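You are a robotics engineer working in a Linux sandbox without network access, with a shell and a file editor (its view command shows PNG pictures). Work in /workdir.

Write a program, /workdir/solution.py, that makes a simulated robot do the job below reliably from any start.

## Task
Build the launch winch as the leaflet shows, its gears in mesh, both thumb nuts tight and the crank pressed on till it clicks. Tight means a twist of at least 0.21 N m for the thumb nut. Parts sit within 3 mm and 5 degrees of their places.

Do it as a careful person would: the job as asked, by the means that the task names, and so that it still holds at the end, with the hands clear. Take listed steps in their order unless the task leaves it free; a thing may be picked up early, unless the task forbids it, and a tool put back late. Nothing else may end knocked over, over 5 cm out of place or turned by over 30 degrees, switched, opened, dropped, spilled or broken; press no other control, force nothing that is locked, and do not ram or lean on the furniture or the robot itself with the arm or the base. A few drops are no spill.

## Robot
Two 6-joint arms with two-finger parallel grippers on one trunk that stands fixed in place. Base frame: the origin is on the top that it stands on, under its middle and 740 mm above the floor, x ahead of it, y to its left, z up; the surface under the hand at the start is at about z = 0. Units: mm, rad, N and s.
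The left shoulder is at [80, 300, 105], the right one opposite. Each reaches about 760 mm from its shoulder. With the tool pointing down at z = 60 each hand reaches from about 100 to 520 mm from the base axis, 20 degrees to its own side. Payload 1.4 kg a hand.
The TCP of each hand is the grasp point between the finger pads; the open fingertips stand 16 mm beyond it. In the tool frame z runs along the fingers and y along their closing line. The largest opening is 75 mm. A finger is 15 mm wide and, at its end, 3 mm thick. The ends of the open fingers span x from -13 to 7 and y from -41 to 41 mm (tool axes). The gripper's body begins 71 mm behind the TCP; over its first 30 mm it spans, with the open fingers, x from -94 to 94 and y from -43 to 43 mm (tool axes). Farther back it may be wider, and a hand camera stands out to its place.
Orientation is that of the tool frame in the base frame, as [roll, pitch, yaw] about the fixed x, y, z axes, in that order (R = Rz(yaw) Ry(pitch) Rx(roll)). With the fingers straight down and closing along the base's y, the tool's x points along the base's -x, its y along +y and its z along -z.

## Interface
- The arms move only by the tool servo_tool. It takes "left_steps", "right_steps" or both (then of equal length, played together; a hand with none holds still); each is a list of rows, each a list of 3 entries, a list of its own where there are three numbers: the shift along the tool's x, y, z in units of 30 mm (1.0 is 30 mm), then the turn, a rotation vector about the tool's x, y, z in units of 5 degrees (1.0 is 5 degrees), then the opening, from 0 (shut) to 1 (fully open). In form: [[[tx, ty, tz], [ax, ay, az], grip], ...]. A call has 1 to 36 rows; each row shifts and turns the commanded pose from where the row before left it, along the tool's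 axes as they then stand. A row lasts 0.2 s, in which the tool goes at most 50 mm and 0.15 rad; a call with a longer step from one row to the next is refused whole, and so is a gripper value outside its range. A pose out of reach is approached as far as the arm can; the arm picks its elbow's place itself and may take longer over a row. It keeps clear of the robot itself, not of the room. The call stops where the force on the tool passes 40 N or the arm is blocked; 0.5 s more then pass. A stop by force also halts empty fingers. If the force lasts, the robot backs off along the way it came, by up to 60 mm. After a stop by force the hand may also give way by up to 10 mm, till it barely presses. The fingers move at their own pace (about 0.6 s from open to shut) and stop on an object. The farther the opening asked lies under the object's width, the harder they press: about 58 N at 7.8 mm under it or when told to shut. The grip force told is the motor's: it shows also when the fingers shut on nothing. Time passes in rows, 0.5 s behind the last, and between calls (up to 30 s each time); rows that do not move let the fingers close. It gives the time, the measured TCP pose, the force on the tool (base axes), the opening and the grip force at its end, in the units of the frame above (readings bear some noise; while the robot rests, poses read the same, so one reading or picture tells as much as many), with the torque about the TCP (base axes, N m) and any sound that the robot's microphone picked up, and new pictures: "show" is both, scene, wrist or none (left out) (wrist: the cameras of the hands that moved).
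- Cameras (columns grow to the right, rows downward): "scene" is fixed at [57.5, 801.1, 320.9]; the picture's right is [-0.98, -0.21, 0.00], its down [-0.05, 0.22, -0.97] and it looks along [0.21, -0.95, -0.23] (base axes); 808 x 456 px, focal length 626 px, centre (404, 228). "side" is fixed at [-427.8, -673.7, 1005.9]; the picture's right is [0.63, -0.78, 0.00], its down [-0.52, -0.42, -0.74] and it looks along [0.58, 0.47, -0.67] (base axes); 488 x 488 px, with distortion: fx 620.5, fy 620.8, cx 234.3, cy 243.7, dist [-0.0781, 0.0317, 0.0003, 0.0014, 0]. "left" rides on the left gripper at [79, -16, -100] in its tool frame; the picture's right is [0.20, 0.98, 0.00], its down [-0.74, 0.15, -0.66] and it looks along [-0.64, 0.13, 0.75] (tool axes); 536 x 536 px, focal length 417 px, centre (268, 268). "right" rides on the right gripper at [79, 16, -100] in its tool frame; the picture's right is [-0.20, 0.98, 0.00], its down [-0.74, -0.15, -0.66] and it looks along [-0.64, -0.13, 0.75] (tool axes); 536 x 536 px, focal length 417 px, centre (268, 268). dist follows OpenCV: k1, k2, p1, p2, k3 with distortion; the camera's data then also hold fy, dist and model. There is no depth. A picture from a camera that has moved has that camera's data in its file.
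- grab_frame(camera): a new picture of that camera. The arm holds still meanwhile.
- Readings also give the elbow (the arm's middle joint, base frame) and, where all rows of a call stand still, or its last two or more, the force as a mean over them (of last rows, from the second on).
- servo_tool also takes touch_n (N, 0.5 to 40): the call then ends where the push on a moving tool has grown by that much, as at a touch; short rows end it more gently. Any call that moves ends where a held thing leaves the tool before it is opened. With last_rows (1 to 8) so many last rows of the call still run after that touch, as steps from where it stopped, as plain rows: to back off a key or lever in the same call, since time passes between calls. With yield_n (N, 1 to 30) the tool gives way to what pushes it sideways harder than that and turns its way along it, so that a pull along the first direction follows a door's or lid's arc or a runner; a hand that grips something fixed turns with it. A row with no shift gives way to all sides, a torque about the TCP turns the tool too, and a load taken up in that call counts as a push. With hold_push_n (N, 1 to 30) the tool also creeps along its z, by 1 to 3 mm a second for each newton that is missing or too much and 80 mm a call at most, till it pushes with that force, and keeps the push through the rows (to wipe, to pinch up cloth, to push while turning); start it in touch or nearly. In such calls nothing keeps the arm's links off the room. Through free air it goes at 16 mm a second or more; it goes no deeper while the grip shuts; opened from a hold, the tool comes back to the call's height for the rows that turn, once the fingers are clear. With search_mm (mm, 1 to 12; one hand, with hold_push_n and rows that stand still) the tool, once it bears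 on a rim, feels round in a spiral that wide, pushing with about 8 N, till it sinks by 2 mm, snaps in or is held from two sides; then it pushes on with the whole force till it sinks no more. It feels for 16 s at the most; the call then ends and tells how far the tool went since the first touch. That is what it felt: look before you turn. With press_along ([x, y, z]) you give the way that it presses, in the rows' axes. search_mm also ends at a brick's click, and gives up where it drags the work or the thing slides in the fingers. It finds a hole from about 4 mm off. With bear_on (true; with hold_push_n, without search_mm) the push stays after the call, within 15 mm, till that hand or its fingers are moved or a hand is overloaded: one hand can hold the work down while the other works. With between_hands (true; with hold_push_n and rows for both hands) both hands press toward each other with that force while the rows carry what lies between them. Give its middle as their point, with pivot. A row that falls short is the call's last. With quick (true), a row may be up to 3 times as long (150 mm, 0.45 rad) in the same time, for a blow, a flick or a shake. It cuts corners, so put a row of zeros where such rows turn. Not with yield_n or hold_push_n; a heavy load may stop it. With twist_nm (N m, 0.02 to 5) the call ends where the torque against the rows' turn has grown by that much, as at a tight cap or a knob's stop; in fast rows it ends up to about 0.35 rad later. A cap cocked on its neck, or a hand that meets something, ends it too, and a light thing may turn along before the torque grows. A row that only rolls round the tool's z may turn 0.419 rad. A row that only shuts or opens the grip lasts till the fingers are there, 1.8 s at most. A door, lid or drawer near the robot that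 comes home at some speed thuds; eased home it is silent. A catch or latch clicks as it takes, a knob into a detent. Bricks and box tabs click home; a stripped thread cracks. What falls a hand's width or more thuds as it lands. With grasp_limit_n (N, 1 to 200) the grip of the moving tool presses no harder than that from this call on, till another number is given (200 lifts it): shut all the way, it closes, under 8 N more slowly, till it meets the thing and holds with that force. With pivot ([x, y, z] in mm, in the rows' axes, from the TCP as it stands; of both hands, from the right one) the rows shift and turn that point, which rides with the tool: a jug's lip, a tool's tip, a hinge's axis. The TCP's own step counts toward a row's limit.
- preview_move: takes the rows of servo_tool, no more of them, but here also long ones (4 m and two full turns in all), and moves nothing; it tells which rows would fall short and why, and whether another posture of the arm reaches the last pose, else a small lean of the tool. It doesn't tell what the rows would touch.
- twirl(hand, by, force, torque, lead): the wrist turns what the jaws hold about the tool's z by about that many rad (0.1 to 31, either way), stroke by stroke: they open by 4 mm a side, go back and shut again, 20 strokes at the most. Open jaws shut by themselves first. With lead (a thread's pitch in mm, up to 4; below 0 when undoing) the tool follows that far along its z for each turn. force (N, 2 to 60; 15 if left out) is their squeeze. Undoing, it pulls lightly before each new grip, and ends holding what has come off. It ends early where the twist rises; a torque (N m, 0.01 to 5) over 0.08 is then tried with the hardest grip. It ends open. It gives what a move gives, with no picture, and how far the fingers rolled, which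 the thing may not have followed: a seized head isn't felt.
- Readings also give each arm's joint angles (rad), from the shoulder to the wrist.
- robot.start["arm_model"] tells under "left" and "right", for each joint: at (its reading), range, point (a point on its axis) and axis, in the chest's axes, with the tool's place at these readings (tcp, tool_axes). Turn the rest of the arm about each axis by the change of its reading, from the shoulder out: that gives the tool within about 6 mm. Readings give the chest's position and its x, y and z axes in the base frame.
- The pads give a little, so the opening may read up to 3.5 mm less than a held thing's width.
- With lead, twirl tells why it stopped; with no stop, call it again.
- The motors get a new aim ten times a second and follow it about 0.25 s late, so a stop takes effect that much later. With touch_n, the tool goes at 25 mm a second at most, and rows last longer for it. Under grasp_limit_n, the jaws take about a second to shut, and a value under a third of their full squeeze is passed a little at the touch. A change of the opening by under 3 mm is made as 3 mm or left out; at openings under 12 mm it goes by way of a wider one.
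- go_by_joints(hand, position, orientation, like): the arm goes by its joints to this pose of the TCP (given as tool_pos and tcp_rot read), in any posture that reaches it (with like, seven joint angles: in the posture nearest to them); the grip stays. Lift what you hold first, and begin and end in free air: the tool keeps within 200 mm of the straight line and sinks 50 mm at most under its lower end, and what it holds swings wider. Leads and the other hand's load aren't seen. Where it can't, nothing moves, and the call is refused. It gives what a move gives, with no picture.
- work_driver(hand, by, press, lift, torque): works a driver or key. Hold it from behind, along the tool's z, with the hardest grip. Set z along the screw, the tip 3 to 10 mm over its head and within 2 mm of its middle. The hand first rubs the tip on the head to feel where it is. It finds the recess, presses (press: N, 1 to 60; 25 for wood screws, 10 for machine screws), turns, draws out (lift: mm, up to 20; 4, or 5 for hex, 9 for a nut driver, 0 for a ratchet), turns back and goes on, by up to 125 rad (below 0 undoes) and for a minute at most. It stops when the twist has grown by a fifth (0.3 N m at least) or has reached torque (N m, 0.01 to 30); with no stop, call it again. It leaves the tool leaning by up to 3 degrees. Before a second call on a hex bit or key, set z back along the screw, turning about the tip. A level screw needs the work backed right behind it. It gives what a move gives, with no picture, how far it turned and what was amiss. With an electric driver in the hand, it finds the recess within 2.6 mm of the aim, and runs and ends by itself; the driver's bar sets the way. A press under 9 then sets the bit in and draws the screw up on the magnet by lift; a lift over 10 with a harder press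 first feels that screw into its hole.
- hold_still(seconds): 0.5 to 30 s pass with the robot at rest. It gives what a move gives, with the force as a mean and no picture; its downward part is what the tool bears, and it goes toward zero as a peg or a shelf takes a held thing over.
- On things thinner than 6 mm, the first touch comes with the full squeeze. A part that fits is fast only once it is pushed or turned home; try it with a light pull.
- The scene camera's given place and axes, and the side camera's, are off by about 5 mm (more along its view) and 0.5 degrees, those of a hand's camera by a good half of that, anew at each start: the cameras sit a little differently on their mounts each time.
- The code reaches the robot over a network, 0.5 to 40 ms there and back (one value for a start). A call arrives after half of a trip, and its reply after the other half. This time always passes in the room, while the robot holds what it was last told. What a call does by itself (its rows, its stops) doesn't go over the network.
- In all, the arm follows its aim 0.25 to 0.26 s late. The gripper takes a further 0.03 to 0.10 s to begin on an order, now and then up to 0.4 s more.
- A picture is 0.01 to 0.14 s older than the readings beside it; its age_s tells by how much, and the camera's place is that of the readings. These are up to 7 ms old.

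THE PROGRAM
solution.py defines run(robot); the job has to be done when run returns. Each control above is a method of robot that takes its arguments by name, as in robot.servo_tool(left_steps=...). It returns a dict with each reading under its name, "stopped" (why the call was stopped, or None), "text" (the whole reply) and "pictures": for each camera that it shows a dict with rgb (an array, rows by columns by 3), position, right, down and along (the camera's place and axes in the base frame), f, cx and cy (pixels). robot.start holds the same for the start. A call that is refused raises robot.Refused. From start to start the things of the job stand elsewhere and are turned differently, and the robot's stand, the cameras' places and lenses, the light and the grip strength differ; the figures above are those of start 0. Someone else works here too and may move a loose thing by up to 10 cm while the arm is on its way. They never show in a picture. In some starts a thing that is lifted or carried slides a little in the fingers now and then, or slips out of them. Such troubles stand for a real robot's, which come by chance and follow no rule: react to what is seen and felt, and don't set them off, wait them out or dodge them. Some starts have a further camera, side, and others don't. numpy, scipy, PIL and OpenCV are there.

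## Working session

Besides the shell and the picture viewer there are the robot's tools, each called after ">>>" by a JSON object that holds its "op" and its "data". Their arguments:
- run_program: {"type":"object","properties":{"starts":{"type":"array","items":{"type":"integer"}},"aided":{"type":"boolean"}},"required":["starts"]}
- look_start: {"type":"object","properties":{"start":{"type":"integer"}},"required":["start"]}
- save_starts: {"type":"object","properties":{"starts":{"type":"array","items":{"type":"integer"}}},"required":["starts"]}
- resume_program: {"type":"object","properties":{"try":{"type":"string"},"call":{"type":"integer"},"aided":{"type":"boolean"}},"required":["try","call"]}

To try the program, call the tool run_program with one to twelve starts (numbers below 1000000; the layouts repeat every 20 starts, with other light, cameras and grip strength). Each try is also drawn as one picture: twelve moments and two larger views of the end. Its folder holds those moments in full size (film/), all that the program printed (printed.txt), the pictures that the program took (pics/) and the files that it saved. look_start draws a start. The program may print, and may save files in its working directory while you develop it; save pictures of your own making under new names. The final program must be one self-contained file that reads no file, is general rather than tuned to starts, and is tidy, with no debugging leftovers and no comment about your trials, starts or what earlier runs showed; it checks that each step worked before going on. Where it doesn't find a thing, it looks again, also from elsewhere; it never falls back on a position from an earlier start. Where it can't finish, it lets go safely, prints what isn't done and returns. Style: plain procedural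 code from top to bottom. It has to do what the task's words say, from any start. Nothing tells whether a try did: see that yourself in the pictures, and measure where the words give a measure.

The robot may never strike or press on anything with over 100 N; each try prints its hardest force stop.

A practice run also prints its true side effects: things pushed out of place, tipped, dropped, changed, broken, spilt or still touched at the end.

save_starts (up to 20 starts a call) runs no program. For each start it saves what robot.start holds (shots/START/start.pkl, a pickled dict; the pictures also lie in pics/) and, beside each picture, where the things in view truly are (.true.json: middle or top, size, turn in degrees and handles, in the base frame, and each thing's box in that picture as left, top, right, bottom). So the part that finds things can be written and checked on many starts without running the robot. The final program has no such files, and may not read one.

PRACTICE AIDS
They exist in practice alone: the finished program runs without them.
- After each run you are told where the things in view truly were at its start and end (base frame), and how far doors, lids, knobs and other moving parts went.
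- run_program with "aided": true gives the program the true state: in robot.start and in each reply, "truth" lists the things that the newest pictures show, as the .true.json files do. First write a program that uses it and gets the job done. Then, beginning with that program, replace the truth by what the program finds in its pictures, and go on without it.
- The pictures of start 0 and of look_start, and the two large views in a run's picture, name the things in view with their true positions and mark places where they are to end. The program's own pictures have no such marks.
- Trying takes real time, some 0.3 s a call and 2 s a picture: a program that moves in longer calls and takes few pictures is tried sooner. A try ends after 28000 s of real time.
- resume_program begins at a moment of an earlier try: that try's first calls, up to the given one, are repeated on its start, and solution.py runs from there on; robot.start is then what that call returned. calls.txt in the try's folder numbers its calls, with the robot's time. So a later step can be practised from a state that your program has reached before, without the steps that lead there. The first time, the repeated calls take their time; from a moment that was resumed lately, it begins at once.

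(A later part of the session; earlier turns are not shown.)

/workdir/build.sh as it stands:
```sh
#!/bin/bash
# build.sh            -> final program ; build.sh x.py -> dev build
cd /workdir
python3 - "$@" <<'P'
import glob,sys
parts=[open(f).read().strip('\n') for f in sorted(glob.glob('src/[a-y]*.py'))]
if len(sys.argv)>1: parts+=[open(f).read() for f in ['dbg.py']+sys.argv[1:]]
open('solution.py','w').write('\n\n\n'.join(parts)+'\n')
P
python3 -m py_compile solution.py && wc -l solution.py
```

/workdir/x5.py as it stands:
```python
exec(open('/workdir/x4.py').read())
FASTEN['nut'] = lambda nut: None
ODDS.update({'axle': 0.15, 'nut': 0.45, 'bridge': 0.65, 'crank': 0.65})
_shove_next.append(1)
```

```bash
cd /workdir && cat src/h_search.py src/l_fasten.py
```

```text
# ---------------------------------------------------------------- looking about

# How far the tool leans, how high over a point it is and how far short of it, for a close look.
CLOSE_LOOKS = ((4, 60, 25), (4, 90, 45), (20, 70, 30), (32, 80, 40), (-10, 90, 50), (10, 130, 80), (25, 130, 100))


def outlooks(arm):
    """High poses from which the hand's camera overlooks the table."""
    tools = []
    for swing in SIDE[arm.hand] * np.arange(-100, 41, 20) * DEG:
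        for radius, height, lean in ((230, 180, 0), (260, 210, 15), (330, 145, 0), (370, 175, 15), (450, 140, 20)):
            spot = arm.points[0] * [1, 1, 0] + (radius * np.cos(swing), radius * np.sin(swing), height)
            tools += [pose(spot) @ tool_turn(swing, lean * DEG) @ spin(Z, roll * DEG) for roll in (-105, -70, -35, 0, 35, 70, 105)]
    tools = np.array(tools)
    joints = readings_for(arm, tools)
    fitting = leeway(arm, joints) > JOINT_MARGIN
    return tools[fitting][free_room(arm, joints[fitting]) > 25]


def spots_in_sight(view, camera, spots):
    """Which of these spots the camera shows near enough, with room round them: a frame's, till that is found."""
    away, span = spots - camera[:3, 3], 18 if world.board_found else 85
    seen = (np.linalg.norm(away, axis=1) < 400) & (unit(away)[:, 2] < -0.45) & (away @ camera[:3, 2] > 50)
    for shift in ((18, span, 0), (18, -span, 0), (-18, span, 0), (-18, -span, 0), (0, 0, 40)):
        seen &= in_sight(view, project(view, camera, spots + shift))
    return seen


def best_outlook(spots, weights, arms):
    """The arm and the pose that show most of the weighted spots, for little travel."""
    options = []
    for arm in arms:
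        now = tool_now(arm)
        for tool in outlooks(arm):
            camera = tool @ camera_mount(arm)
            nearness = 1.4 - np.linalg.norm(spots - camera[:3, 3], axis=1) / 500
            shown = (weights * nearness)[spots_in_sight(arm.lens, camera, spots)].sum()
            way = np.linalg.norm(tool[:3, 3] - now[:3, 3]) + 150 * np.linalg.norm(offset(now, tool)[3:]) + 300 * arm.parked
            options.append((shown / (1 + way / 1500 + setback(arm, tool[None])[0]) * world.chance.uniform(0.85, 1), arm, tool))
    return max(options, key=lambda option: option[0])[1:]


def look_over(spots, weights, arms=None):
    """Takes the picture that shows most of the weighted spots, and lowers the weights of those it shows."""
    arm, tool = best_outlook(spots, weights, arms or world.arms.values())
    weights[spots_in_sight(arm.lens, tool @ camera_mount(arm), spots)] *= 0.08
    travel(arm, tool, FULL_OPENING)
    return look(arm)


def table_spots():
    """Spots on the table where a part may lie."""
    spots = at_height(grid(700, 20), 10)
    spots = spots[(spots[:, 0] > -30) & (spots[:, 0] < 560)]
    if world.board_found:
        spots = spots[room_in_bounds(np.array([pose(spot) for spot in spots]), np.zeros((1, 4))) > -10]
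    return spots


def frame_hint(picture):
    """Roughly where the frame stands, going by the orange bridge beside it in the fixed camera's picture."""
    view = SimpleNamespace(focal=picture['f'], centre=np.array([picture['cx'], picture['cy']]))
    spots = np.dstack([*np.meshgrid(np.arange(200, 480, 4), np.arange(-500, 500, 4)), np.full((250, 70), 25)])
    pixels = project(view, axes_pose([picture['right'], picture['down'], picture['along']], picture['position']), spots)
    red, green, blue = np.moveaxis(np.log(sample(np.float32(picture['rgb']), pixels) + 8), 2, 0)
    orange = (red - green > 0.55) & (green - blue > 0.5) & (np.abs(pixels - view.centre) < view.centre).all(-1)
    bar = cv2.GaussianBlur(np.float32(orange), (0, 0), sigmaX=3, sigmaY=22, borderType=cv2.BORDER_CONSTANT)
    return spots.reshape(-1, 3)[bar.argmax()] - BRIDGE_REST


def get_bearings():
    """Finds the board, and lets each camera see the frame well so that its arm's model is corrected."""
    spots = table_spots()
    weights = np.exp(-((spots[:, 0] - 280) / 130) ** 2 - (spots[:, 1] / 400) ** 2)
    weights += 30 * np.exp(-(np.linalg.norm(spots - frame_hint(world.robot.start['pictures']['scene']), axis=1) / 40) ** 2)
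    for _ in range(24):
        if not world.board_found:
            look_over(spots, weights)
    if not world.board_found:
        raise Trouble('the frame is not to be found')
    if not loose_parts('bridge'):
        world.parts.append(new_part('bridge', board_pose() @ pose(BRIDGE_REST)))
    for arm in sorted(world.arms.values(), key=lambda arm: arm.parked):
        marks = [(0, y, PLATE_TOP) for y in (*HOLES, *HOLES[::3], *POSTS)]
        weights, good = np.ones(len(marks)), 0
        for _ in range(6):
            if good < 2:
                good += look_over(carry(board_pose(), marks), weights, [arm]).registered
                weights += 0.1 * world.chance.random(len(marks))


def likely_spots():
    """The spots on the table, weighted by how near to the board they are."""
    spots = table_spots()
    margin = np.abs(carry(inverse(board_pose()), spots)[:, :2] - BOARD_MIDDLE) - BOARD_HALF
    return spots, np.exp(-(np.maximum(margin.max(1), 0) / 90) ** 2)


def survey():
    """Looks the board and its surroundings over, so that all that stands there is known."""
    spots, weights = likely_spots()
    for _ in range(10):
        if weights.mean() > 0.09:
            look_over(spots, weights)


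def look_closely(point):
    """Takes a picture of a point from near by; gives None if no hand gets there."""
    options = []
    for arm in world.arms.values():
        tools = np.array([pose(point + up * Z) @ tool_turn(yaw, lean * DEG) @ pose(aside * X) for yaw in ANY_WAY
                          for lean, up, aside in CLOSE_LOOKS])
        joints = readings_for(arm, tools)
        fitting = leeway(arm, joints) > JOINT_MARGIN
        for tool, room in zip(tools[fitting], free_room(arm, joints[fitting]) if fitting.any() else ()):
            eye = (tool @ camera_mount(arm))[:3, 3]
            hidden = any(hidden_by(kind, T, eye, point[None], 3.0)[0] for kind, T in obstacles() if np.linalg.norm(T[:3, 3] - point) > 30)
            if room > 18:
                cost = np.linalg.norm(eye - point) / 100 + hidden + 0.3 * arm.parked + setback(arm, tool[None])[0] + world.chance.uniform(0, 0.5)
                options.append((cost + 0.2 * np.linalg.norm(offset(tool_now(arm), tool)[3:]), arm, tool))
    if not options:
        return None
    _, arm, tool = min(options, key=lambda option: option[0])
    travel(arm, tool, FULL_OPENING)
    return look(arm)


def inspect(part):
    """Looks closely at a part that was seen from afar, and forgets it if it isn't there."""
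    view = look_closely(place_of(part))
    if not view or view.number != part.view:
        forget(part)
    part.distance = min(part.distance, NEAR)


def tries_at(part):
    """How often the present step has gone for a part in this one's place."""
    return sum(np.linalg.norm(place_of(part) - spot) < 25 for spot in world.tried)


def promise(part):
    return part.merit - 0.08 * tries_at(part)


def locate(kind, toward):
    """A loose part of this kind, the nearer to this point the better; looks about for one if none is known."""
    spots, weights = likely_spots()
    if world.missed is not None:
        weights += 12 * np.exp(-(np.linalg.norm((spots - world.missed)[:, :2], axis=1) / 90) ** 2)
    if kind == 'axle' and kind not in world.astray:
        weights += 8 * (np.linalg.norm(spots - carry(board_pose(), (*RACK[1], 0)), axis=1) < 60)
    for looks in range(30):
        strayed = kind == 'axle' and kind in world.astray and sum(part.kind == kind for part in world.parts) < 3
        likely = [part for part in loose_parts(kind) if part.merit > SURE or promise(part) > 0.45 - 0.04 * looks]
        if likely and not (strayed and looks < 5):
            part = max(likely, key=lambda part: promise(part) - part.distance / 1500 - np.linalg.norm(place_of(part) - toward) / 1000)
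            world.tried.append(place_of(part))
            return part
        twins = [part for part in world.parts if not part.fixed and part.distance > NEAR and 'spacer' in part.kind]
        if twins and 'spacer' in kind:
            inspect(twins[0])
            continue
        if looks > 2:
            world.astray.add(kind)
        weights += 0.02 * weights.max() * (looks % 10 == 9)
        puzzles = [spot for kinds, spot in look_over(spots, weights).puzzles if kind in kinds]
        if puzzles and kind in world.astray and all(promise(part) < 0.45 for part in loose_parts(kind)):
            look_closely(world.chance.choice(puzzles))
    raise Trouble(f'no {kind} is to be found')
# ---------------------------------------------------------------- the nuts and the crank

PITCH, NUT_WIDTH, THREAD = 1.25, 27.0, 8.0
TWIST = 0.42
HUB_TOP, SNAP = 17.1, 2.0


def round_nut(seat, height, yaws):
    """The tool's poses for holding a nut that is this high over its seat."""
    return np.array([pose(seat + (height + 18.5) * Z) @ tool_turn(yaw, 0) for yaw in np.atleast_1d(yaws)])


def best_sweep(nut, seat):
    """The arm that can turn farthest round a nut, and its headings from a stroke's start to its end."""
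    yaws, sweeps = np.arange(720, 0, -7.5) * DEG, []
    for arm in world.arms.values():
        stages = [round_nut(seat, height, yaws) for height in (0, 12, 30)]
        costs = awkwardness(arm, stages, NUT_WIDTH + 2 * GAP, obstacles(but=nut))
        for count in (21, 17, 13, 9):
            worst = np.lib.stride_tricks.sliding_window_view(costs, count).max(1)
            sweeps.append((worst.min() - count / 3 + arm.parked, arm, yaws[worst.argmin():][:count]))
    cost, arm, yaws = min(sweeps, key=lambda sweep: sweep[0])
    if not np.isfinite(cost):
        raise Trouble('the nut is out of reach')
    return arm, yaws


def twist_felt(arm):
    return world.reply[arm.hand + '_wrist_torque'][2]


def grip_nut(arm, tool, opening):
    """Brings the open fingers round the nut and closes them."""
    for _ in range(3):
        if miss(arm, tool) > 2:
            glide(arm, tool, 6)
    if abs(set_opening(arm, opening) - NUT_WIDTH + 1.5) > 3:
        raise Trouble('the nut is not between the fingers')


def tighten(arm, free):
    """Turns the gripped nut on, a little at a time, till the twist beyond the free one is enough; tells whether it is."""
    twists = []
    for _ in range(22):
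        send(arm, [row(arm, np.r_[0, 0, 0, 0, 0, 2.5 * DEG]), row(arm), row(arm)])
        twists.append(twist_felt(arm) - free)
        if len(twists) > 2 and np.mean(twists[-2:]) > TWIST:
            return True
    return np.mean(twists[-5:]) > 0.7 * TWIST


def screw_down(nut):
    """Turns a nut down its stud, stroke by stroke, and tightens it."""
    seat = carry(board_pose(), (0, nut.step.y, nut.step.seat - THREAD))
    arm, yaws = best_sweep(nut, seat)
    height, free, seated = nut.pose[2, 3] - seat[2], [0.04], False
    travel(arm, round_nut(seat, height + 24, yaws[0])[0], NUT_WIDTH + 2 * GAP)
    look(arm, about=False)
    if feel(arm, round_nut(seat, height + 8, yaws[0])[0], 4, 8) or feel(arm, round_nut(seat, height, yaws[0])[0], 3, 8):
        raise Trouble('the fingers met something over the nut')
    for stroke in range(round(2.5 * THREAD / PITCH * 2 * np.pi / np.ptp(yaws))):
        if (stroke % 4 == 0 or seated) and check_place(look(arm, about=False), nut):
            seat = carry(board_pose(), (0, nut.step.y, nut.step.seat - THREAD))
            height = (height + nut.pose[2, 3] - seat[2]) / 2
        seated &= height < 2
        grip_nut(arm, round_nut(seat, height, yaws[0])[0], 0 if seated else NUT_WIDTH - 3.5)
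        before, tight = tool_now(arm), seated and tighten(arm, np.median(free))
        if not seated:
            seated = bool(send(arm, rows_to(arm, round_nut(seat, height - 0.3, yaws[1:]), 12), twist_nm=0.16))
            free += [] if seated else [twist_felt(arm)]
        turned = offset(before, tool_now(arm))[5]
        height = max(height - turned * PITCH / (2 * np.pi), 0)
        nut.pose[2, 3] = seat[2] + height
        set_opening(arm, NUT_WIDTH + 2 * GAP)
        if tight:
            return rise(arm, 30)
        back = yaws[yaws > yaws[0] - max(turned, 0.01)][::-1]
        send(arm, rows_to(arm, round_nut(seat, height, back), 12) + [row(arm)])
    raise Trouble('the nut does not get tight')


def press_home(crank):
    """Presses on the crank's hub with shut fingers till it clicks."""
    top = carry(board_pose(), (0, crank.step.y, crank.step.seat + HUB_TOP))
    tools = np.array([pose(top) @ tool_turn(yaw, lean * DEG) @ pose((-0.7, 0, -15)) for yaw in ANY_WAY for lean in (0, 8)])
    options = [(cost + arm.parked + abs(tool[2, 0]) * 5, arm, tool) for arm in world.arms.values() for cost, tool
               in zip(awkwardness(arm, [shifted(tools, up * Z) for up in (4, 20, 40)], 0, obstacles()), tools)]
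    cost, arm, tool = min(options, key=lambda option: option[0])
    if not np.isfinite(cost):
        raise Trouble('the crank is out of reach')
    world.sounds = ''
    travel(arm, shifted(tool, 40 * Z))
    set_opening(arm, 0)
    for push in (24, 33):
        for up in (18, 8, 4):
            look(arm, about=False)
            feel(arm, shifted(tool, up * Z), 4, 8)
        feel(arm, shifted(tool_now(arm), -36 * Z), 1.5, push)
        rise(arm, shifted(tool, 36 * Z)[2, 3] - tool_now(arm)[2, 3], 8)
        if 'snap' in world.sounds or 'click' in world.sounds:
            crank.pose[2, 3] = top[2] - HUB_TOP - SNAP
            return
    raise Trouble('the crank does not click')
```

```bash
cd /workdir && ./build.sh x5.py
```

```text
2836 solution.py
```

>>> {"op": "run_program", "data": {"starts": [92,93,98,99,106,107,110,111], "aided": true}}

```text
start 92: the program ran to its end; ended at 1236 s after 671 calls; force stops 0; side effects: none; picture: runs/027_start92/film.png
truly, at the start (base frame, mm): steel axle middle [225.0, 190.0, 44.0], turned -90.0 degrees; steel axle middle [225.0, 154.0, 44.0], turned -90.0 degrees; steel axle middle [225.0, 118.0, 44.0], turned -90.0 degrees; pinion shaft middle [128.0, 190.0, 42.0], turned 40.0 degrees; short spacer middle [229.0, -258.0, 14.0], turned 85.0 degrees; tall spacer middle [241.0, -220.0, 18.0], turned 161.0 degrees; double gear middle [456.0, -372.0, 32.0], turned -77.0 degrees; double gear middle [320.0, 214.0, 27.0], turned 56.0 degrees; drum gear middle [300.0, -240.0, 23.0], turned -80.0 degrees; bridge plate middle [408.0, -60.0, 23.0], turned -90.0 degrees; thumb nut middle [452.0, -5.0, 16.0], turned -180.0 degrees; thumb nut middle [292.0, -351.0, 16.0], turned 127.0 degrees;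 winch crank middle [370.0, 97.0, 19.0], turned -34.0 degrees; duster middle [281.0, 464.0, 18.0], its own corners [[375.0, 516.0, 5.0], [372.0, 429.0, 10.0], [190.0, 457.0, 1.0], [243.0, 550.0, 1.0]], 25% lying open; winch frame middle [285.0, -60.0, 51.0], turned -90.0 degrees; winch board middle [320.0, -60.0, 11.0], turned -90.0 degrees
truly, at the end (base frame, mm): steel axle middle [285.0, -43.0, 48.0], turned -179.0 degrees; steel axle middle [285.0, -83.0, 48.0], turned -62.0 degrees; steel axle middle [285.0, -123.0, 48.0], turned -61.0 degrees; pinion shaft middle [285.0, -3.0, 55.0], turned -14.0 degrees; short spacer middle [285.0, -83.0, 32.0], turned -165.0 degrees; tall spacer middle [285.0, -123.0, 36.0], turned 133.0 degrees; double gear middle [285.0, -43.0, 50.0], turned -7.0 degrees; double gear middle [285.0, -83.0, 54.0], turned -74.0 degrees; drum gear middle [285.0, -123.0, 59.0], turned 31.0 degrees; bridge plate middle [285.0, -60.0, 77.0], turned -90.0 degrees; thumb nut middle [285.0, -165.0, 95.0], turned -43.0 degrees; thumb nut middle [285.0, 45.0, 95.0], turned -174.0 degrees; winch crank middle [287.0, -13.0, 103.0], turned -75.0 degrees; duster middle [281.0, 464.0, 18.0], its own corners [[375.0, 516.0, 5.0], [372.0, 429.0, 10.0], [190.0, 457.0, 1.0], [243.0, 550.0, 1.0]], 25% lying open; teal t-shirt middle [293.0, -561.0, 32.0], its own corners (two of the hem, then the upper outer ends) [[214.0, -565.0, 1.0], [286.0, -557.0, 1.0], [342.0, -659.0, 1.0], [238.0, -484.0, 1.0]], the middle of its top edge [377.0, -583.0, 5.0], 21% lying open; red tape gun middle [364.0, 819.0, 29.0], turned 10.0 degrees
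the arm was stopped: DROP blue gear.
the arm was stopped: DROP green gear.
the arm was stopped: DROP bridge.
the arm was stopped: DROP nut.
 row 16 (right hand): the held thing left the tool; the commanded pose
ALL DONE
real 1347 cpu 230 MB 226 calls 671 clock 1236

start 93: the program ran to its end; ended at 1618 s after 791 calls; force stops 0; side effects: none; picture: runs/027_start93/film.png
truly, at the start (base frame, mm): steel axle middle [225.0, 90.0, 44.0], turned -90.0 degrees; steel axle middle [225.0, 54.0, 44.0], turned -90.0 degrees; steel axle middle [225.0, 18.0, 44.0], turned -90.0 degrees; pinion shaft middle [53.0, 87.0, 42.0], turned -63.0 degrees; short spacer middle [239.0, -392.0, 14.0], turned -67.0 degrees; tall spacer middle [301.0, -409.0, 18.0], turned 170.0 degrees; double gear middle [467.0, -453.0, 32.0], turned -24.0 degrees; double gear middle [303.0, 104.0, 27.0], turned -40.0 degrees; drum gear middle [349.0, -339.0, 23.0], turned -173.0 degrees; bridge plate middle [408.0, -160.0, 23.0], turned -90.0 degrees; thumb nut middle [334.0, -10.0, 16.0], turned 78.0 degrees; thumb nut middle [250.0, -458.0, 16.0], turned 148.0 degrees; winch crank middle [359.0, -227.0, 19.0], turned -120.0 degrees; duster middle [281.0, 364.0, 18.0], its own corners [[375.0, 416.0, 5.0], [372.0, 329.0, 10.0], [190.0, 357.0, 1.0], [243.0, 450.0, 1.0]], 25% lying open; winch board middle [320.0, -160.0, 11.0], turned -90.0 degrees; winch frame middle [285.0, -160.0, 51.0], turned -90.0 degrees
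truly, at the end (base frame, mm): steel axle middle [285.0, -183.0, 48.0], turned -104.0 degrees; steel axle middle [285.0, -223.0, 48.0], turned 81.0 degrees; steel axle middle [285.0, -143.0, 48.0], turned -149.0 degrees; pinion shaft middle [285.0, -103.0, 55.0], turned 166.0 degrees; short spacer middle [285.0, -183.0, 32.0], turned -65.0 degrees; tall spacer middle [285.0, -223.0, 36.0], turned -116.0 degrees; double gear middle [285.0, -143.0, 50.0], turned 6.0 degrees; double gear middle [285.0, -183.0, 54.0], turned -29.0 degrees; drum gear middle [285.0, -223.0, 59.0], turned -130.0 degrees; bridge plate middle [285.0, -161.0, 77.0], turned -90.0 degrees; thumb nut middle [285.0, -55.0, 95.0], turned 90.0 degrees; thumb nut middle [285.0, -265.0, 95.0], turned -83.0 degrees; winch crank middle [278.0, -96.0, 103.0], turned 133.0 degrees; duster middle [281.0, 364.0, 18.0], its own corners [[375.0, 416.0, 5.0], [372.0, 329.0, 10.0], [190.0, 357.0, 1.0], [243.0, 450.0, 1.0]], 25% lying open; teal t-shirt middle [293.0, -661.0, 32.0], its own corners (two of the hem, then the upper outer ends) [[214.0, -665.0, 1.0], [286.0, -657.0, 1.0], [342.0, -759.0, 1.0], [238.0, -584.0, 1.0]], the middle of its top edge [377.0, -683.0, 5.0], 21% lying open; winch frame middle [285.0, -160.0, 51.0], turned -90.0 degrees
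the arm was stopped: DROP axle.
the fingers met something over the part.
the fingers met something over the part.
the arm was stopped: DROP pinion.
the arm was stopped: DROP short spacer.
the arm was stopped: DROP tall spacer.
the arm was stopped: DROP blue gear.
the arm was stopped: DROP drum.
the arm was stopped: DROP bridge.
the arm was stopped: DROP nut.
the arm was stopped: DROP nut.
the nut cannot be taken as it lies.
the nut cannot be taken as it lies.
the arm was stopped: DROP crank.
the arm was stopped: DROP crank.
ALL DONE
real 1766 cpu 433 MB 230 calls 791 clock 1618

start 98: the program ran to its end; ended at 1173 s after 663 calls; force stops 0; side effects: none; picture: runs/027_start98/film.png
truly, at the start (base frame, mm): steel axle middle [225.0, 240.0, 44.0], turned -90.0 degrees; steel axle middle [225.0, 204.0, 44.0], turned -90.0 degrees; steel axle middle [225.0, 168.0, 44.0], turned -90.0 degrees; pinion shaft middle [123.0, 225.0, 42.0], turned 96.0 degrees; short spacer middle [217.0, -220.0, 14.0], turned -143.0 degrees; tall spacer middle [265.0, -290.0, 18.0], turned 179.0 degrees; double gear middle [355.0, -257.0, 32.0], turned 70.0 degrees; double gear middle [340.0, 284.0, 27.0], turned 39.0 degrees; drum gear middle [445.0, -175.0, 23.0], turned 170.0 degrees; bridge plate middle [408.0, -10.0, 23.0], turned -90.0 degrees; thumb nut middle [306.0, 157.0, 16.0], turned -46.0 degrees; thumb nut middle [417.0, -340.0, 9.0], turned 75.0 degrees; winch crank middle [457.0, -60.0, 19.0], turned 80.0 degrees; teal t-shirt middle [293.0, -511.0, 32.0], its own corners (two of the hem, then the upper outer ends) [[214.0, -515.0, 1.0], [286.0, -507.0, 1.0], [342.0, -609.0, 1.0], [238.0, -434.0, 1.0]], the middle of its top edge [377.0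, -533.0, 5.0], 21% lying open; duster middle [281.0, 514.0, 18.0], its own corners [[375.0, 566.0, 5.0], [372.0, 479.0, 10.0], [190.0, 507.0, 1.0], [243.0, 600.0, 1.0]], 25% lying open; winch frame middle [285.0, -10.0, 51.0], turned -90.0 degrees
truly, at the end (base frame, mm): steel axle middle [285.0, -73.0, 48.0], turned -116.0 degrees; steel axle middle [285.0, -33.0, 48.0], turned -91.0 degrees; steel axle middle [285.0, 7.0, 48.0], turned -46.0 degrees; pinion shaft middle [285.0, 47.0, 55.0], turned -15.0 degrees; short spacer middle [285.0, -33.0, 32.0], turned -55.0 degrees; tall spacer middle [285.0, -73.0, 36.0], turned 110.0 degrees; double gear middle [285.0, 7.0, 50.0], turned -174.0 degrees; double gear middle [285.0, -33.0, 54.0], turned -90.0 degrees; drum gear middle [285.0, -73.0, 59.0], turned -92.0 degrees; bridge plate middle [284.0, -9.0, 77.0], turned -90.0 degrees; thumb nut middle [285.0, 95.0, 95.0], turned 0.0 degrees; thumb nut middle [285.0, -115.0, 95.0], turned 158.0 degrees; winch crank middle [277.0, 40.0, 103.0], turned -134.0 degrees; teal t-shirt middle [293.0, -511.0, 32.0], its own corners (two of the hem, then the upper outer ends) [[214.0, -515.0, 1.0], [286.0, -507.0, 1.0], [342.0, -609.0, 1.0], [238.0, -434.0, 1.0]], the middle of its top edge [377.0, -533.0, 5.0], 21% lying open; duster middle [281.0, 514.0, 18.0], its own corners [[375.0, 566.0, 5.0], [372.0, 479.0, 10.0], [190.0, 507.0, 1.0], [243.0, 600.0, 1.0]], 25% lying open; red tape gun middle [364.0, 869.0, 29.0], turned 10.0 degrees
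the arm was stopped: DROP tall spacer.
the arm was stopped: DROP blue gear.
the arm was stopped: DROP green gear.
the arm was stopped: DROP bridge.
the arm was stopped: DROP nut.
the arm was stopped: DROP crank.
ALL DONE
real 1339 cpu 214 MB 238 calls 663 clock 1173

start 99: the program ran to its end; ended at 2768 s after 1180 calls; force stops 0; side effects: none; picture: runs/027_start99/film.png
truly, at the start (base frame, mm): steel axle middle [175.0, 140.0, 44.0], turned -90.0 degrees; steel axle middle [175.0, 104.0, 44.0], turned -90.0 degrees; steel axle middle [175.0, 68.0, 44.0], turned -90.0 degrees; pinion shaft middle [71.0, 126.0, 42.0], turned 178.0 degrees; short spacer middle [165.0, -288.0, 14.0], turned -90.0 degrees; tall spacer middle [183.0, -330.0, 18.0], turned -114.0 degrees; double gear middle [314.0, -438.0, 30.0], turned 102.0 degrees; double gear middle [307.0, 159.0, 27.0], turned 100.0 degrees; drum gear middle [250.0, -290.0, 23.0], turned -80.0 degrees; bridge plate middle [358.0, -110.0, 23.0], turned -90.0 degrees; thumb nut middle [213.0, 55.0, 16.0], turned 123.0 degrees; thumb nut middle [243.0, -407.0, 16.0], turned -43.0 degrees; winch crank middle [334.0, 57.0, 19.0], turned -134.0 degrees; duster middle [231.0, 414.0, 18.0], its own corners [[325.0, 466.0, 5.0], [322.0, 379.0, 10.0], [140.0, 407.0, 1.0], [193.0, 500.0, 1.0]], 25% lying open; winch board middle [270.0, -110.0, 11.0], turned -90.0 degrees; winch frame middle [235.0, -110.0, 51.0], turned -90.0 degrees
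truly, at the end (base frame, mm): steel axle middle [235.0, -133.0, 48.0], turned -165.0 degrees; steel axle middle [235.0, -173.0, 48.0], turned 174.0 degrees; steel axle middle [235.0, -93.0, 48.0], turned -149.0 degrees; pinion shaft middle [235.0, -53.0, 55.0], turned 27.0 degrees; short spacer middle [235.0, -133.0, 32.0], turned 27.0 degrees; tall spacer middle [235.0, -173.0, 36.0], turned -33.0 degrees; double gear middle [235.0, -93.0, 50.0], turned -152.0 degrees; double gear middle [235.0, -133.0, 54.0], turned 131.0 degrees; drum gear middle [235.0, -173.0, 59.0], turned -69.0 degrees; bridge plate middle [234.0, -110.0, 77.0], turned -90.0 degrees; thumb nut middle [235.0, -5.0, 95.0], turned 40.0 degrees; thumb nut middle [235.0, -215.0, 95.0], turned 127.0 degrees; winch crank middle [239.0, -62.0, 103.0], turned -61.0 degrees; duster middle [231.0, 414.0, 18.0], its own corners [[325.0, 466.0, 5.0], [322.0, 379.0, 10.0], [140.0, 407.0, 1.0], [193.0, 500.0, 1.0]], 25% lying open; teal t-shirt middle [243.0, -611.0, 32.0], its own corners (two of the hem, then the upper outer ends) [[164.0, -615.0, 1.0], [236.0, -607.0, 1.0], [292.0, -709.0, 1.0], [188.0, -534.0, 1.0]], the middle of its top edge [327.0, -633.0, 5.0], 21% lying open; red tape gun middle [314.0, 769.0, 29.0], turned 10.0 degrees
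the arm was stopped: DROP axle.
the arm was stopped: DROP axle.
the arm was stopped: DROP pinion.
the arm was stopped: DROP tall spacer.
the arm was stopped: DROP green gear.
no green gear is to be found.
the arm was stopped: DROP drum.
the arm was stopped: DROP bridge.
the bridge is not where it was.
the bridge is not where it was.
the bridge is not where it was.
the bridge cannot be brought within reach.
the arm was stopped: DROP nut.
the arm was stopped: DROP crank.
ALL DONE
real 2748 cpu 761 MB 217 calls 1180 clock 2768

start 106: the program ran to its end; ended at 1627 s after 820 calls; force stops 0; side effects: none; picture: runs/027_start106/film.png
truly, at the start (base frame, mm): steel axle middle [225.0, 390.0, 44.0], turned -90.0 degrees; steel axle middle [225.0, 354.0, 44.0], turned -90.0 degrees; steel axle middle [225.0, 318.0, 44.0], turned -90.0 degrees; pinion shaft middle [117.0, 484.0, 42.0], turned -140.0 degrees; short spacer middle [215.0, -38.0, 14.0], turned -90.0 degrees; tall spacer middle [228.0, -74.0, 18.0], turned -19.0 degrees; double gear middle [383.0, -144.0, 32.0], turned 28.0 degrees; double gear middle [379.0, 410.0, 27.0], turned 103.0 degrees; drum gear middle [300.0, -40.0, 23.0], turned -80.0 degrees; bridge plate middle [408.0, 140.0, 23.0], turned -90.0 degrees; thumb nut middle [356.0, 169.0, 16.0], turned -66.0 degrees; thumb nut middle [290.0, -187.0, 12.0], turned 11.0 degrees; winch crank middle [434.0, 313.0, 19.0], turned 123.0 degrees; teal t-shirt middle [293.0, -361.0, 32.0], its own corners (two of the hem, then the upper outer ends) [[214.0, -365.0, 1.0], [286.0, -357.0, 1.0], [342.0, -459.0, 1.0], [238.0, -284.0, 1.0]], the middle of its top edge [377.0, -383.0, 5.0], 21% lying open; winch board middle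 [320.0, 140.0, 11.0], turned -90.0 degrees; winch frame middle [285.0, 140.0, 51.0], turned -90.0 degrees
truly, at the end (base frame, mm): steel axle middle [285.0, 77.0, 48.0], turned -45.0 degrees; steel axle middle [285.0, 117.0, 48.0], turned -90.0 degrees; steel axle middle [285.0, 157.0, 48.0], turned -165.0 degrees; pinion shaft middle [285.0, 197.0, 55.0], turned -105.0 degrees; short spacer middle [285.0, 117.0, 32.0], turned -109.0 degrees; tall spacer middle [285.0, 77.0, 36.0], turned -21.0 degrees; double gear middle [285.0, 157.0, 50.0], turned 32.0 degrees; double gear middle [285.0, 117.0, 54.0], turned 50.0 degrees; drum gear middle [285.0, 77.0, 59.0], turned -9.0 degrees; bridge plate middle [285.0, 141.0, 77.0], turned -90.0 degrees; thumb nut middle [285.0, 245.0, 95.0], turned -139.0 degrees; thumb nut middle [285.0, 35.0, 95.0], turned 161.0 degrees; winch crank middle [276.0, 195.0, 103.0], turned -165.0 degrees; teal t-shirt middle [293.0, -361.0, 32.0], its own corners (two of the hem, then the upper outer ends) [[214.0, -365.0, 1.0], [286.0, -357.0, 1.0], [342.0, -459.0, 1.0], [238.0, -284.0, 1.0]], the middle of its top edge [377.0, -383.0, 5.0], 21% lying open; duster middle [281.0, 664.0, 18.0], its own corners [[375.0, 716.0, 5.0], [372.0, 629.0, 10.0], [190.0, 657.0, 1.0], [243.0, 750.0, 1.0]], 25% lying open; winch frame middle [285.0, 140.0, 51.0], turned -90.0 degrees
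the arm was stopped: DROP pinion.
the arm was stopped: DROP short spacer.
the arm was stopped: DROP blue gear.
the arm was stopped: DROP green gear.
the arm was stopped: DROP bridge.
the bridge is not where it was.
the arm was stopped: DROP crank.
ALL DONE
real 1812 cpu 385 MB 239 calls 820 clock 1627

start 107: the program ran to its end; ended at 1910 s after 898 calls; force stops 0; side effects: none; picture: runs/027_start107/film.png
truly, at the start (base frame, mm): steel axle middle [225.0, -10.0, 44.0], turned -90.0 degrees; steel axle middle [225.0, -46.0, 44.0], turned -90.0 degrees; steel axle middle [225.0, -82.0, 44.0], turned -90.0 degrees; pinion shaft middle [162.0, 52.0, 42.0], turned 129.0 degrees; short spacer middle [219.0, -504.0, 14.0], turned -148.0 degrees; tall spacer middle [268.0, -512.0, 18.0], turned 158.0 degrees; double gear middle [415.0, -578.0, 32.0], turned -115.0 degrees; double gear middle [372.0, 55.0, 27.0], turned -73.0 degrees; drum gear middle [380.0, -476.0, 23.0], turned -80.0 degrees; bridge plate middle [408.0, -260.0, 23.0], turned -90.0 degrees; thumb nut middle [453.0, -334.0, 16.0], turned 152.0 degrees; thumb nut middle [294.0, -578.0, 16.0], turned -70.0 degrees; winch crank middle [456.0, -70.0, 19.0], turned 149.0 degrees; winch board middle [320.0, -260.0, 11.0], turned -90.0 degrees; duster middle [281.0, 264.0, 18.0], its own corners [[375.0, 316.0, 5.0], [372.0, 229.0, 10.0], [190.0, 257.0, 1.0], [243.0, 350.0, 1.0]], 25% lying open; winch frame middle [285.0, -260.0, 51.0], turned -90.0 degrees
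truly, at the end (base frame, mm): steel axle middle [286.0, -323.0, 48.0], turned -87.0 degrees; steel axle middle [285.0, -243.0, 48.0], turned -61.0 degrees; steel axle middle [285.0, -283.0, 48.0], turned -117.0 degrees; pinion shaft middle [286.0, -203.0, 55.0], turned 28.0 degrees; tall spacer middle [286.0, -323.0, 36.0], turned 89.0 degrees; double gear middle [286.0, -243.0, 50.0], turned -38.0 degrees; double gear middle [286.0, -283.0, 54.0], turned -124.0 degrees; drum gear middle [286.0, -323.0, 59.0], turned 14.0 degrees; bridge plate middle [286.0, -261.0, 77.0], turned -90.0 degrees; thumb nut middle [285.0, -365.0, 95.0], turned 174.0 degrees; thumb nut middle [285.0, -155.0, 95.0], turned -10.0 degrees; winch crank middle [296.0, -201.0, 103.0], turned 16.0 degrees; red tape gun middle [364.0, 619.0, 29.0], turned 10.0 degrees; duster middle [281.0, 264.0, 18.0], its own corners [[375.0, 316.0, 5.0], [372.0, 229.0, 10.0], [190.0, 257.0, 1.0], [243.0, 350.0, 1.0]], 25% lying open; winch frame middle [285.0, -260.0, 51.0], turned -90.0 degrees; winch board middle [320.0, -260.0, 11.0], turned -90.0 degrees
the arm was stopped: DROP pinion.
the arm was stopped: DROP short spacer.
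the arm was stopped: DROP tall spacer.
the arm was stopped: DROP green gear.
the green gear is not where it was.
the arm was stopped: DROP bridge.
the arm was stopped: DROP nut.
the nut cannot be taken as it lies.
the arm was stopped: DROP nut.
the nut cannot be taken as it lies.
the fingers met something over the part.
the crank cannot be set down as it is held.
the arm was stopped: DROP crank.
ALL DONE
real 2068 cpu 519 MB 235 calls 898 clock 1910

start 110: the program ran to its end; ended at 419 s after 161 calls; force stops 2, the hardest at 55 N; side effects: none; picture: runs/027_start110/film.png
truly, at the start (base frame, mm): steel axle middle [175.0, 190.0, 44.0], turned -90.0 degrees; steel axle middle [175.0, 154.0, 44.0], turned -90.0 degrees; steel axle middle [175.0, 118.0, 44.0], turned -90.0 degrees; pinion shaft middle [23.0, 150.0, 42.0], turned 155.0 degrees; short spacer middle [172.0, -269.0, 14.0], turned 101.0 degrees; tall spacer middle [173.0, -321.0, 18.0], turned 21.0 degrees; double gear middle [259.0, -372.0, 32.0], turned 143.0 degrees; double gear middle [252.0, 180.0, 27.0], turned -85.0 degrees; drum gear middle [298.0, -229.0, 23.0], turned -92.0 degrees; bridge plate middle [358.0, -60.0, 23.0], turned -90.0 degrees; thumb nut middle [399.0, 36.0, 16.0], turned 96.0 degrees; thumb nut middle [377.0, -390.0, 9.0], turned 140.0 degrees; winch crank middle [301.0, 65.0, 19.0], turned -51.0 degrees; duster middle [231.0, 464.0, 18.0], its own corners [[325.0, 516.0, 5.0], [322.0, 429.0, 10.0], [140.0, 457.0, 1.0], [193.0, 550.0, 1.0]], 25% lying open; winch leaflet middle [541.0, -47.0, 133.0], turned -91.0 degrees; winch board middle [270.0, -60.0, 11.0], turned -90.0 degrees
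truly, at the end (base frame, mm): steel axle middle [235.0, -83.0, 48.0], turned -90.0 degrees; steel axle middle [300.0, 27.0, 44.0], turned -59.0 degrees; steel axle middle [235.0, -43.0, 48.0], turned -90.0 degrees; pinion shaft middle [23.0, 150.0, 42.0], turned 155.0 degrees; short spacer middle [172.0, -269.0, 14.0], turned 101.0 degrees; tall spacer middle [173.0, -321.0, 18.0], turned 21.0 degrees; double gear middle [259.0, -372.0, 32.0], turned 143.0 degrees; double gear middle [252.0, 180.0, 27.0], turned -85.0 degrees; drum gear middle [298.0, -229.0, 23.0], turned -92.0 degrees; bridge plate middle [358.0, -60.0, 23.0], turned -90.0 degrees; thumb nut middle [399.0, 36.0, 16.0], turned 96.0 degrees; thumb nut middle [377.0, -390.0, 9.0], turned 140.0 degrees; winch crank middle [301.0, 64.0, 19.0], turned -51.0 degrees; duster middle [231.0, 464.0, 18.0], its own corners [[325.0, 516.0, 5.0], [322.0, 429.0, 10.0], [140.0, 457.0, 1.0], [193.0, 550.0, 1.0]], 25% lying open; teal t-shirt middle [243.0, -561.0, 32.0], its own corners (two of the hem, then the upper outer ends) [[164.0, -565.0, 1.0], [236.0, -557.0, 1.0], [292.0, -659.0, 1.0], [188.0, -484.0, 1.0]], the middle of its top edge [327.0, -583.0, 5.0], 21% lying open
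the arm was stopped: DROP axle.
the axle is not where it was.
 row 3 (right hand): the force on the tool passed its limit at 55 N (t
there is no free way.
 row 3 (right hand): the force on the tool passed its limit at 50 N (t
there is no free way.
there is no free way.
there is no free way.
GAVE UP 2
real 479 cpu 145 MB 230 calls 161 clock 419

start 111: the program ran to its end; ended at 1823 s after 796 calls; force stops 0; side effects: none; picture: runs/027_start111/film.png
truly, at the start (base frame, mm): steel axle middle [225.0, 240.0, 44.0], turned -90.0 degrees; steel axle middle [225.0, 204.0, 44.0], turned -90.0 degrees; steel axle middle [225.0, 168.0, 44.0], turned -90.0 degrees; pinion shaft middle [173.0, 228.0, 51.0], turned -161.0 degrees; short spacer middle [215.0, -188.0, 14.0], turned -90.0 degrees; tall spacer middle [254.0, -249.0, 18.0], turned 13.0 degrees; double gear middle [339.0, -341.0, 29.0], turned 28.0 degrees; double gear middle [372.0, 249.0, 27.0], turned 20.0 degrees; drum gear middle [356.0, -206.0, 23.0], turned -39.0 degrees; bridge plate middle [408.0, -10.0, 23.0], turned -90.0 degrees; thumb nut middle [355.0, 50.0, 16.0], turned 80.0 degrees; thumb nut middle [247.0, -305.0, 16.0], turned -172.0 degrees; winch crank middle [377.0, 150.0, 19.0], turned -133.0 degrees; teal t-shirt middle [293.0, -511.0, 32.0], its own corners (two of the hem, then the upper outer ends) [[214.0, -515.0, 1.0], [286.0, -507.0, 1.0], [342.0, -609.0, 1.0], [238.0, -434.0, 1.0]], the middle of its top edge [377.0, -533.0, 5.0], 21% lying open; duster middle [281.0, 514.0, 18.0], its own corners [[375.0, 566.0, 5.0], [372.0, 479.0, 10.0], [190.0, 507.0, 1.0], [243.0, 600.0, 1.0]], 25% lying open; winch frame middle [285.0, -10.0, 51.0], turned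 -90.0 degrees
truly, at the end (base frame, mm): steel axle middle [285.0, -73.0, 48.0], turned -62.0 degrees; steel axle middle [285.0, -33.0, 48.0], turned -99.0 degrees; steel axle middle [285.0, 7.0, 48.0], turned -62.0 degrees; pinion shaft middle [285.0, 47.0, 55.0], turned -179.0 degrees; short spacer middle [285.0, -33.0, 32.0], turned -103.0 degrees; double gear middle [286.0, 7.0, 50.0], turned -90.0 degrees; double gear middle [285.0, -33.0, 54.0], turned -129.0 degrees; drum gear middle [285.0, -73.0, 59.0], turned 95.0 degrees; bridge plate middle [411.0, -10.0, 23.0], turned -90.0 degrees; thumb nut middle [356.0, 50.0, 16.0], turned 79.0 degrees; thumb nut middle [247.0, -305.0, 16.0], turned -172.0 degrees; winch crank middle [377.0, 150.0, 19.0], turned -133.0 degrees; teal t-shirt middle [293.0, -511.0, 32.0], its own corners (two of the hem, then the upper outer ends) [[214.0, -515.0, 1.0], [286.0, -507.0, 1.0], [342.0, -609.0, 1.0], [238.0, -434.0, 1.0]], the middle of its top edge [377.0, -533.0, 5.0], 21% lying open; duster middle [281.0, 514.0, 18.0], its own corners [[375.0, 566.0, 5.0], [372.0, 479.0, 10.0], [190.0, 507.0, 1.0], [243.0, 600.0, 1.0]], 25% lying open
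 row 4 (right hand): the held thing left the tool; the commanded pose 
the arm was stopped: DROP blue gear.
the arm was stopped: DROP green gear.
the arm was stopped: DROP drum.
the arm was stopped: DROP bridge.
the arm was stopped: DROP bridge.
 row 4 (right hand): the held thing left the tool; the commanded pose 
there is no free way.
there is no free way.
the fingers met something over the part.
there is no free way.
GAVE UP 9
real 2043 cpu 609 MB 218 calls 796 clock 1823
```

```bash
cd /workdir; grep -n "DROP" runs/027_start110/trace.txt; n=$(grep DROP runs/027_start110/trace.txt | head -1 | sed 's/#\([0-9]*\).*/\1/'); ./tf 027_start110 $n 70 | cut -c1-190
```

```text
66:#47 DROP axle [26.2 43.3 59.5 | 0.2 0.1 yaw 39.7] row 9 of 14
67:#47   ! follow the arm was stopped: DROP axle
68:#47   ! bring the arm was stopped: DROP axle
69:#47   ! set_in the arm was stopped: DROP axle
70:#47   ! do_step the arm was stopped: DROP axle
#47 DROP axle [26.2 43.3 59.5 | 0.2 0.1 yaw 39.7] row 9 of 14
#47   ! bring the arm was stopped: DROP axle
#49 MARK recovered clock 129
#52 look l pic 20 reg tool [-5.9 47.7 104.9 | 5.7 -18.2 yaw 106.3]
#52 locate axle 0.94 d200 [-59.9 178.0 9.0 | 0.1 -0.2 yaw 0.1]
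#52 plan axle [-59.9 178.0 9.0 | 0.1 -0.2 yaw 0.1] left cost 1.0 lean 16
#55 look l pic 21 reg tool [-61.1 179.7 104.7 | 3.9 -15.2 yaw 105.1]
#55 plan axle [-59.9 177.9 9.1 | 0.3 -0.0 yaw 0.2] left cost 1.1 lean 16
#61 look l pic 22 reg held 0.84 [-59.5 177.1 9.1 | 0.3 0.6 yaw 0.3] inhand [-0.06 -0.95  0.06 -0.7   0.03  0.03]
#63 MARK pick_up clock 157
#63 route low [104. 124. 124. 107.]
#65 look l pic 23 reg held 0.75 [3.8 17.8 52.2 | 0.4 -1.2 yaw 1.0] inhand [-0.48  0.54  0.16  0.62  0.37 -0.  ]
#65 MARK bring clock 160
#67 look l pic 24 reg held 0.77 [-2.0 22.7 38.9 | 0.3 -1.2 yaw 0.7] inhand [-0.55  0.6   0.14  0.71  0.42  0.06]
#69 look l pic 25 reg held 0.81 [-0.3 17.5 34.9 | -0.2 0.0 yaw 0.6] inhand [-0.5   0.58  0.14  0.69  0.39  0.06]
#71 look l pic 26 reg held 0.84 [0.2 16.3 31.6 | -0.3 0.3 yaw 0.5] inhand [-0.51  0.58  0.15  0.68  0.41  0.  ]
#73 look l pic 27 reg held 0.84 [-0.5 15.5 30.8 | 0.1 0.4 yaw 0.5] inhand [-0.5   0.58  0.17  0.68  0.39  0.08]
#75 look l pic 28 reg held 0.82 [-0.3 15.0 30.3 | 0.1 0.3 yaw 0.5] inhand [-0.5   0.58  0.16  0.7   0.41  0.06]
#77 look l pic 29 reg held 0.85 [-1.2 16.7 28.7 | 0.2 0.0 yaw 0.4] inhand [-0.49  0.55  0.14  0.68  0.4  -0.03]
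#79 look l pic 30 reg held 0.80 [-1.1 16.9 28.5 | 0.3 0.1 yaw 0.4] inhand [-0.5   0.55  0.16  0.66  0.41  0.02]
#81 look l pic 31 reg held 0.87 [0.6 15.8 22.1 | -0.2 1.0 yaw 0.3] inhand [-0.06 -0.52  0.1  -0.21  0.07  0.01]
#81 MARK engage clock 177
#83 look l pic 32 reg held 0.84 [0.6 15.9 12.4 | -0.5 1.2 yaw 0.3] inhand [-0.04 -0.57  0.11 -0.32 -0.   -0.04]
#84 MARK slide_home clock 182
#87 look l pic 33 reg tool [0.8 16.2 96.2 | 4.6 -16.3 yaw 105.1]
#87 check axle True 0.89 [0.0 16.9 12.8 | 0.1 -0.3 yaw 0.0]
#87 MARK set_in clock 186
#87 MARK done clock 186
#87 === STEP axle -23.0
#87 locate axle 0.91 d162 [-59.8 250.1 9.2 | 0.0 0.1 yaw 0.0]
#87 plan axle [-59.8 250.1 9.2 | 0.0 0.1 yaw 0.0] left cost 1.9 lean 8
#91 look l pic 34 reg tool [-59.3 250.2 107.9 | 0.3 -8.3 yaw 90.8]
#91 plan axle [-59.8 250.0 8.8 | 0.2 -0.2 yaw 0.2] left cost 1.2 lean 8
#97 look l pic 35 reg held 0.91 [-59.2 248.9 9.3 | 0.5 0.3 yaw 0.2] inhand [-0.25 -0.79  0.68 -0.18  0.21  0.  ]
#99 MARK pick_up clock 205
#99 route low [104. 124. 124. 108.]
#101 look l pic 36 reg held 0.86 [-2.0 -23.7 52.3 | 0.2 -0.3 yaw -0.6] inhand [-0.35  0.15  0.69  0.63  0.27  0.03]
#101 MARK bring clock 210
#103 look l pic 37 reg held 0.85 [-2.5 -18.6 36.6 | 0.5 -1.3 yaw -0.3] inhand [-0.37  0.32  0.55  0.78  0.27  0.04]
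#105 look l pic 38 reg held 0.89 [0.5 -21.6 35.5 | 0.0 -0.2 yaw -0.2] inhand [-0.36  0.21  0.4   0.75  0.24  0.03]
#107 look l pic 39 reg held 0.84 [0.8 -22.6 32.3 | -0.1 0.0 yaw -0.2] inhand [-0.38  0.2   0.37  0.71  0.25 -0.07]
#109 look l pic 40 reg held 0.93 [1.0 -22.9 30.5 | -0.2 -0.0 yaw -0.2] inhand [-0.38  0.2   0.35  0.75  0.25 -0.02]
#111 look l pic 41 reg held 0.91 [1.2 -23.4 30.5 | -0.2 0.0 yaw -0.3] inhand [-0.38  0.17  0.33  0.74  0.25 -0.06]
#113 look l pic 42 reg held 0.88 [0.1 -22.2 26.8 | -0.0 -0.2 yaw 0.1] inhand [-0.38  0.21  0.4   0.75  0.25  0.  ]
#115 look l pic 43 reg held 0.88 [0.0 -23.9 19.9 | -0.2 0.8 yaw 0.1] inhand [-0.24 -0.64  0.41  0.04  0.12  0.01]
#115 MARK engage clock 225
#117 look l pic 44 reg held 0.89 [0.1 -24.2 12.6 | -0.3 1.1 yaw 0.1] inhand [-0.24 -0.73  0.41 -0.05  0.13 -0.03]
#118 MARK slide_home clock 229
#121 look l pic 45 reg tool [1.0 -22.9 96.6 | 0.7 -9.6 yaw 89.9]
#121 check axle True 0.91 [0.3 -23.0 13.1 | -0.0 0.1 yaw 0.4]
#121 MARK set_in clock 233
#121 MARK done clock 233
#121 === STEP axle -63.0
#121 locate axle 0.62 d211 [118.9 59.6 30.4 | -62.3 27.7 yaw 152.3]
#121 plan axle [118.9 59.6 30.4 | -62.3 27.7 yaw 152.3] right cost 31.7 lean -26
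#121 plan axle [118.9 59.6 30.4 | -62.3 27.7 yaw 152.3] right cost 5.5 lean 6
#121 plan axle [118.9 59.6 30.4 | -62.3 27.7 yaw 152.3] right cost 5.8 lean 2
#121 plan axle [118.9 59.6 30.4 | -62.3 27.7 yaw 152.3] right cost 5.5 lean 6
#121 plan axle [118.9 59.6 30.4 | -62.3 27.7 yaw 152.3] right cost 5.8 lean 2
#121 relay ('right', '38.9', '[60.9 -257.4 13.6 | 85.6 -4.4 yaw -94.4]')
#125 look r pic 46 NOREG tool [95.4 57.5 80.3 | -16.8 22.0 yaw 159.0]
#125 plan axle [47.7 29.4 31.7 | -8.2 81.8 yaw 98.2] right cost 30.6 lean -34
#127 look r pic 47 reg tool [66.3 35.7 74.3 | -23.7 30.8 yaw 83.0]
#127   ! pick_up the axle is not where it was
#131 MARK recovered clock 282
#134 look r pic 48 reg tool [19.5 77.9 176.3 | 6.8 12.8 yaw 134.4]
#136 look r pic 49 reg tool [-97.0 126.0 175.6 | 3.0 15.6 yaw -170.5]
#138 look r pic 50 reg tool [-34.5 -16.1 211.2 | 8.0 12.3 yaw 136.3]
#140 look r pic 51 reg tool [76.5 -152.4 208.1 | 13.4 4.9 yaw 95.3]
#142 look r pic 52 reg tool [64.0 151.6 145.8 | 9.8 17.5 yaw -120.9]
```

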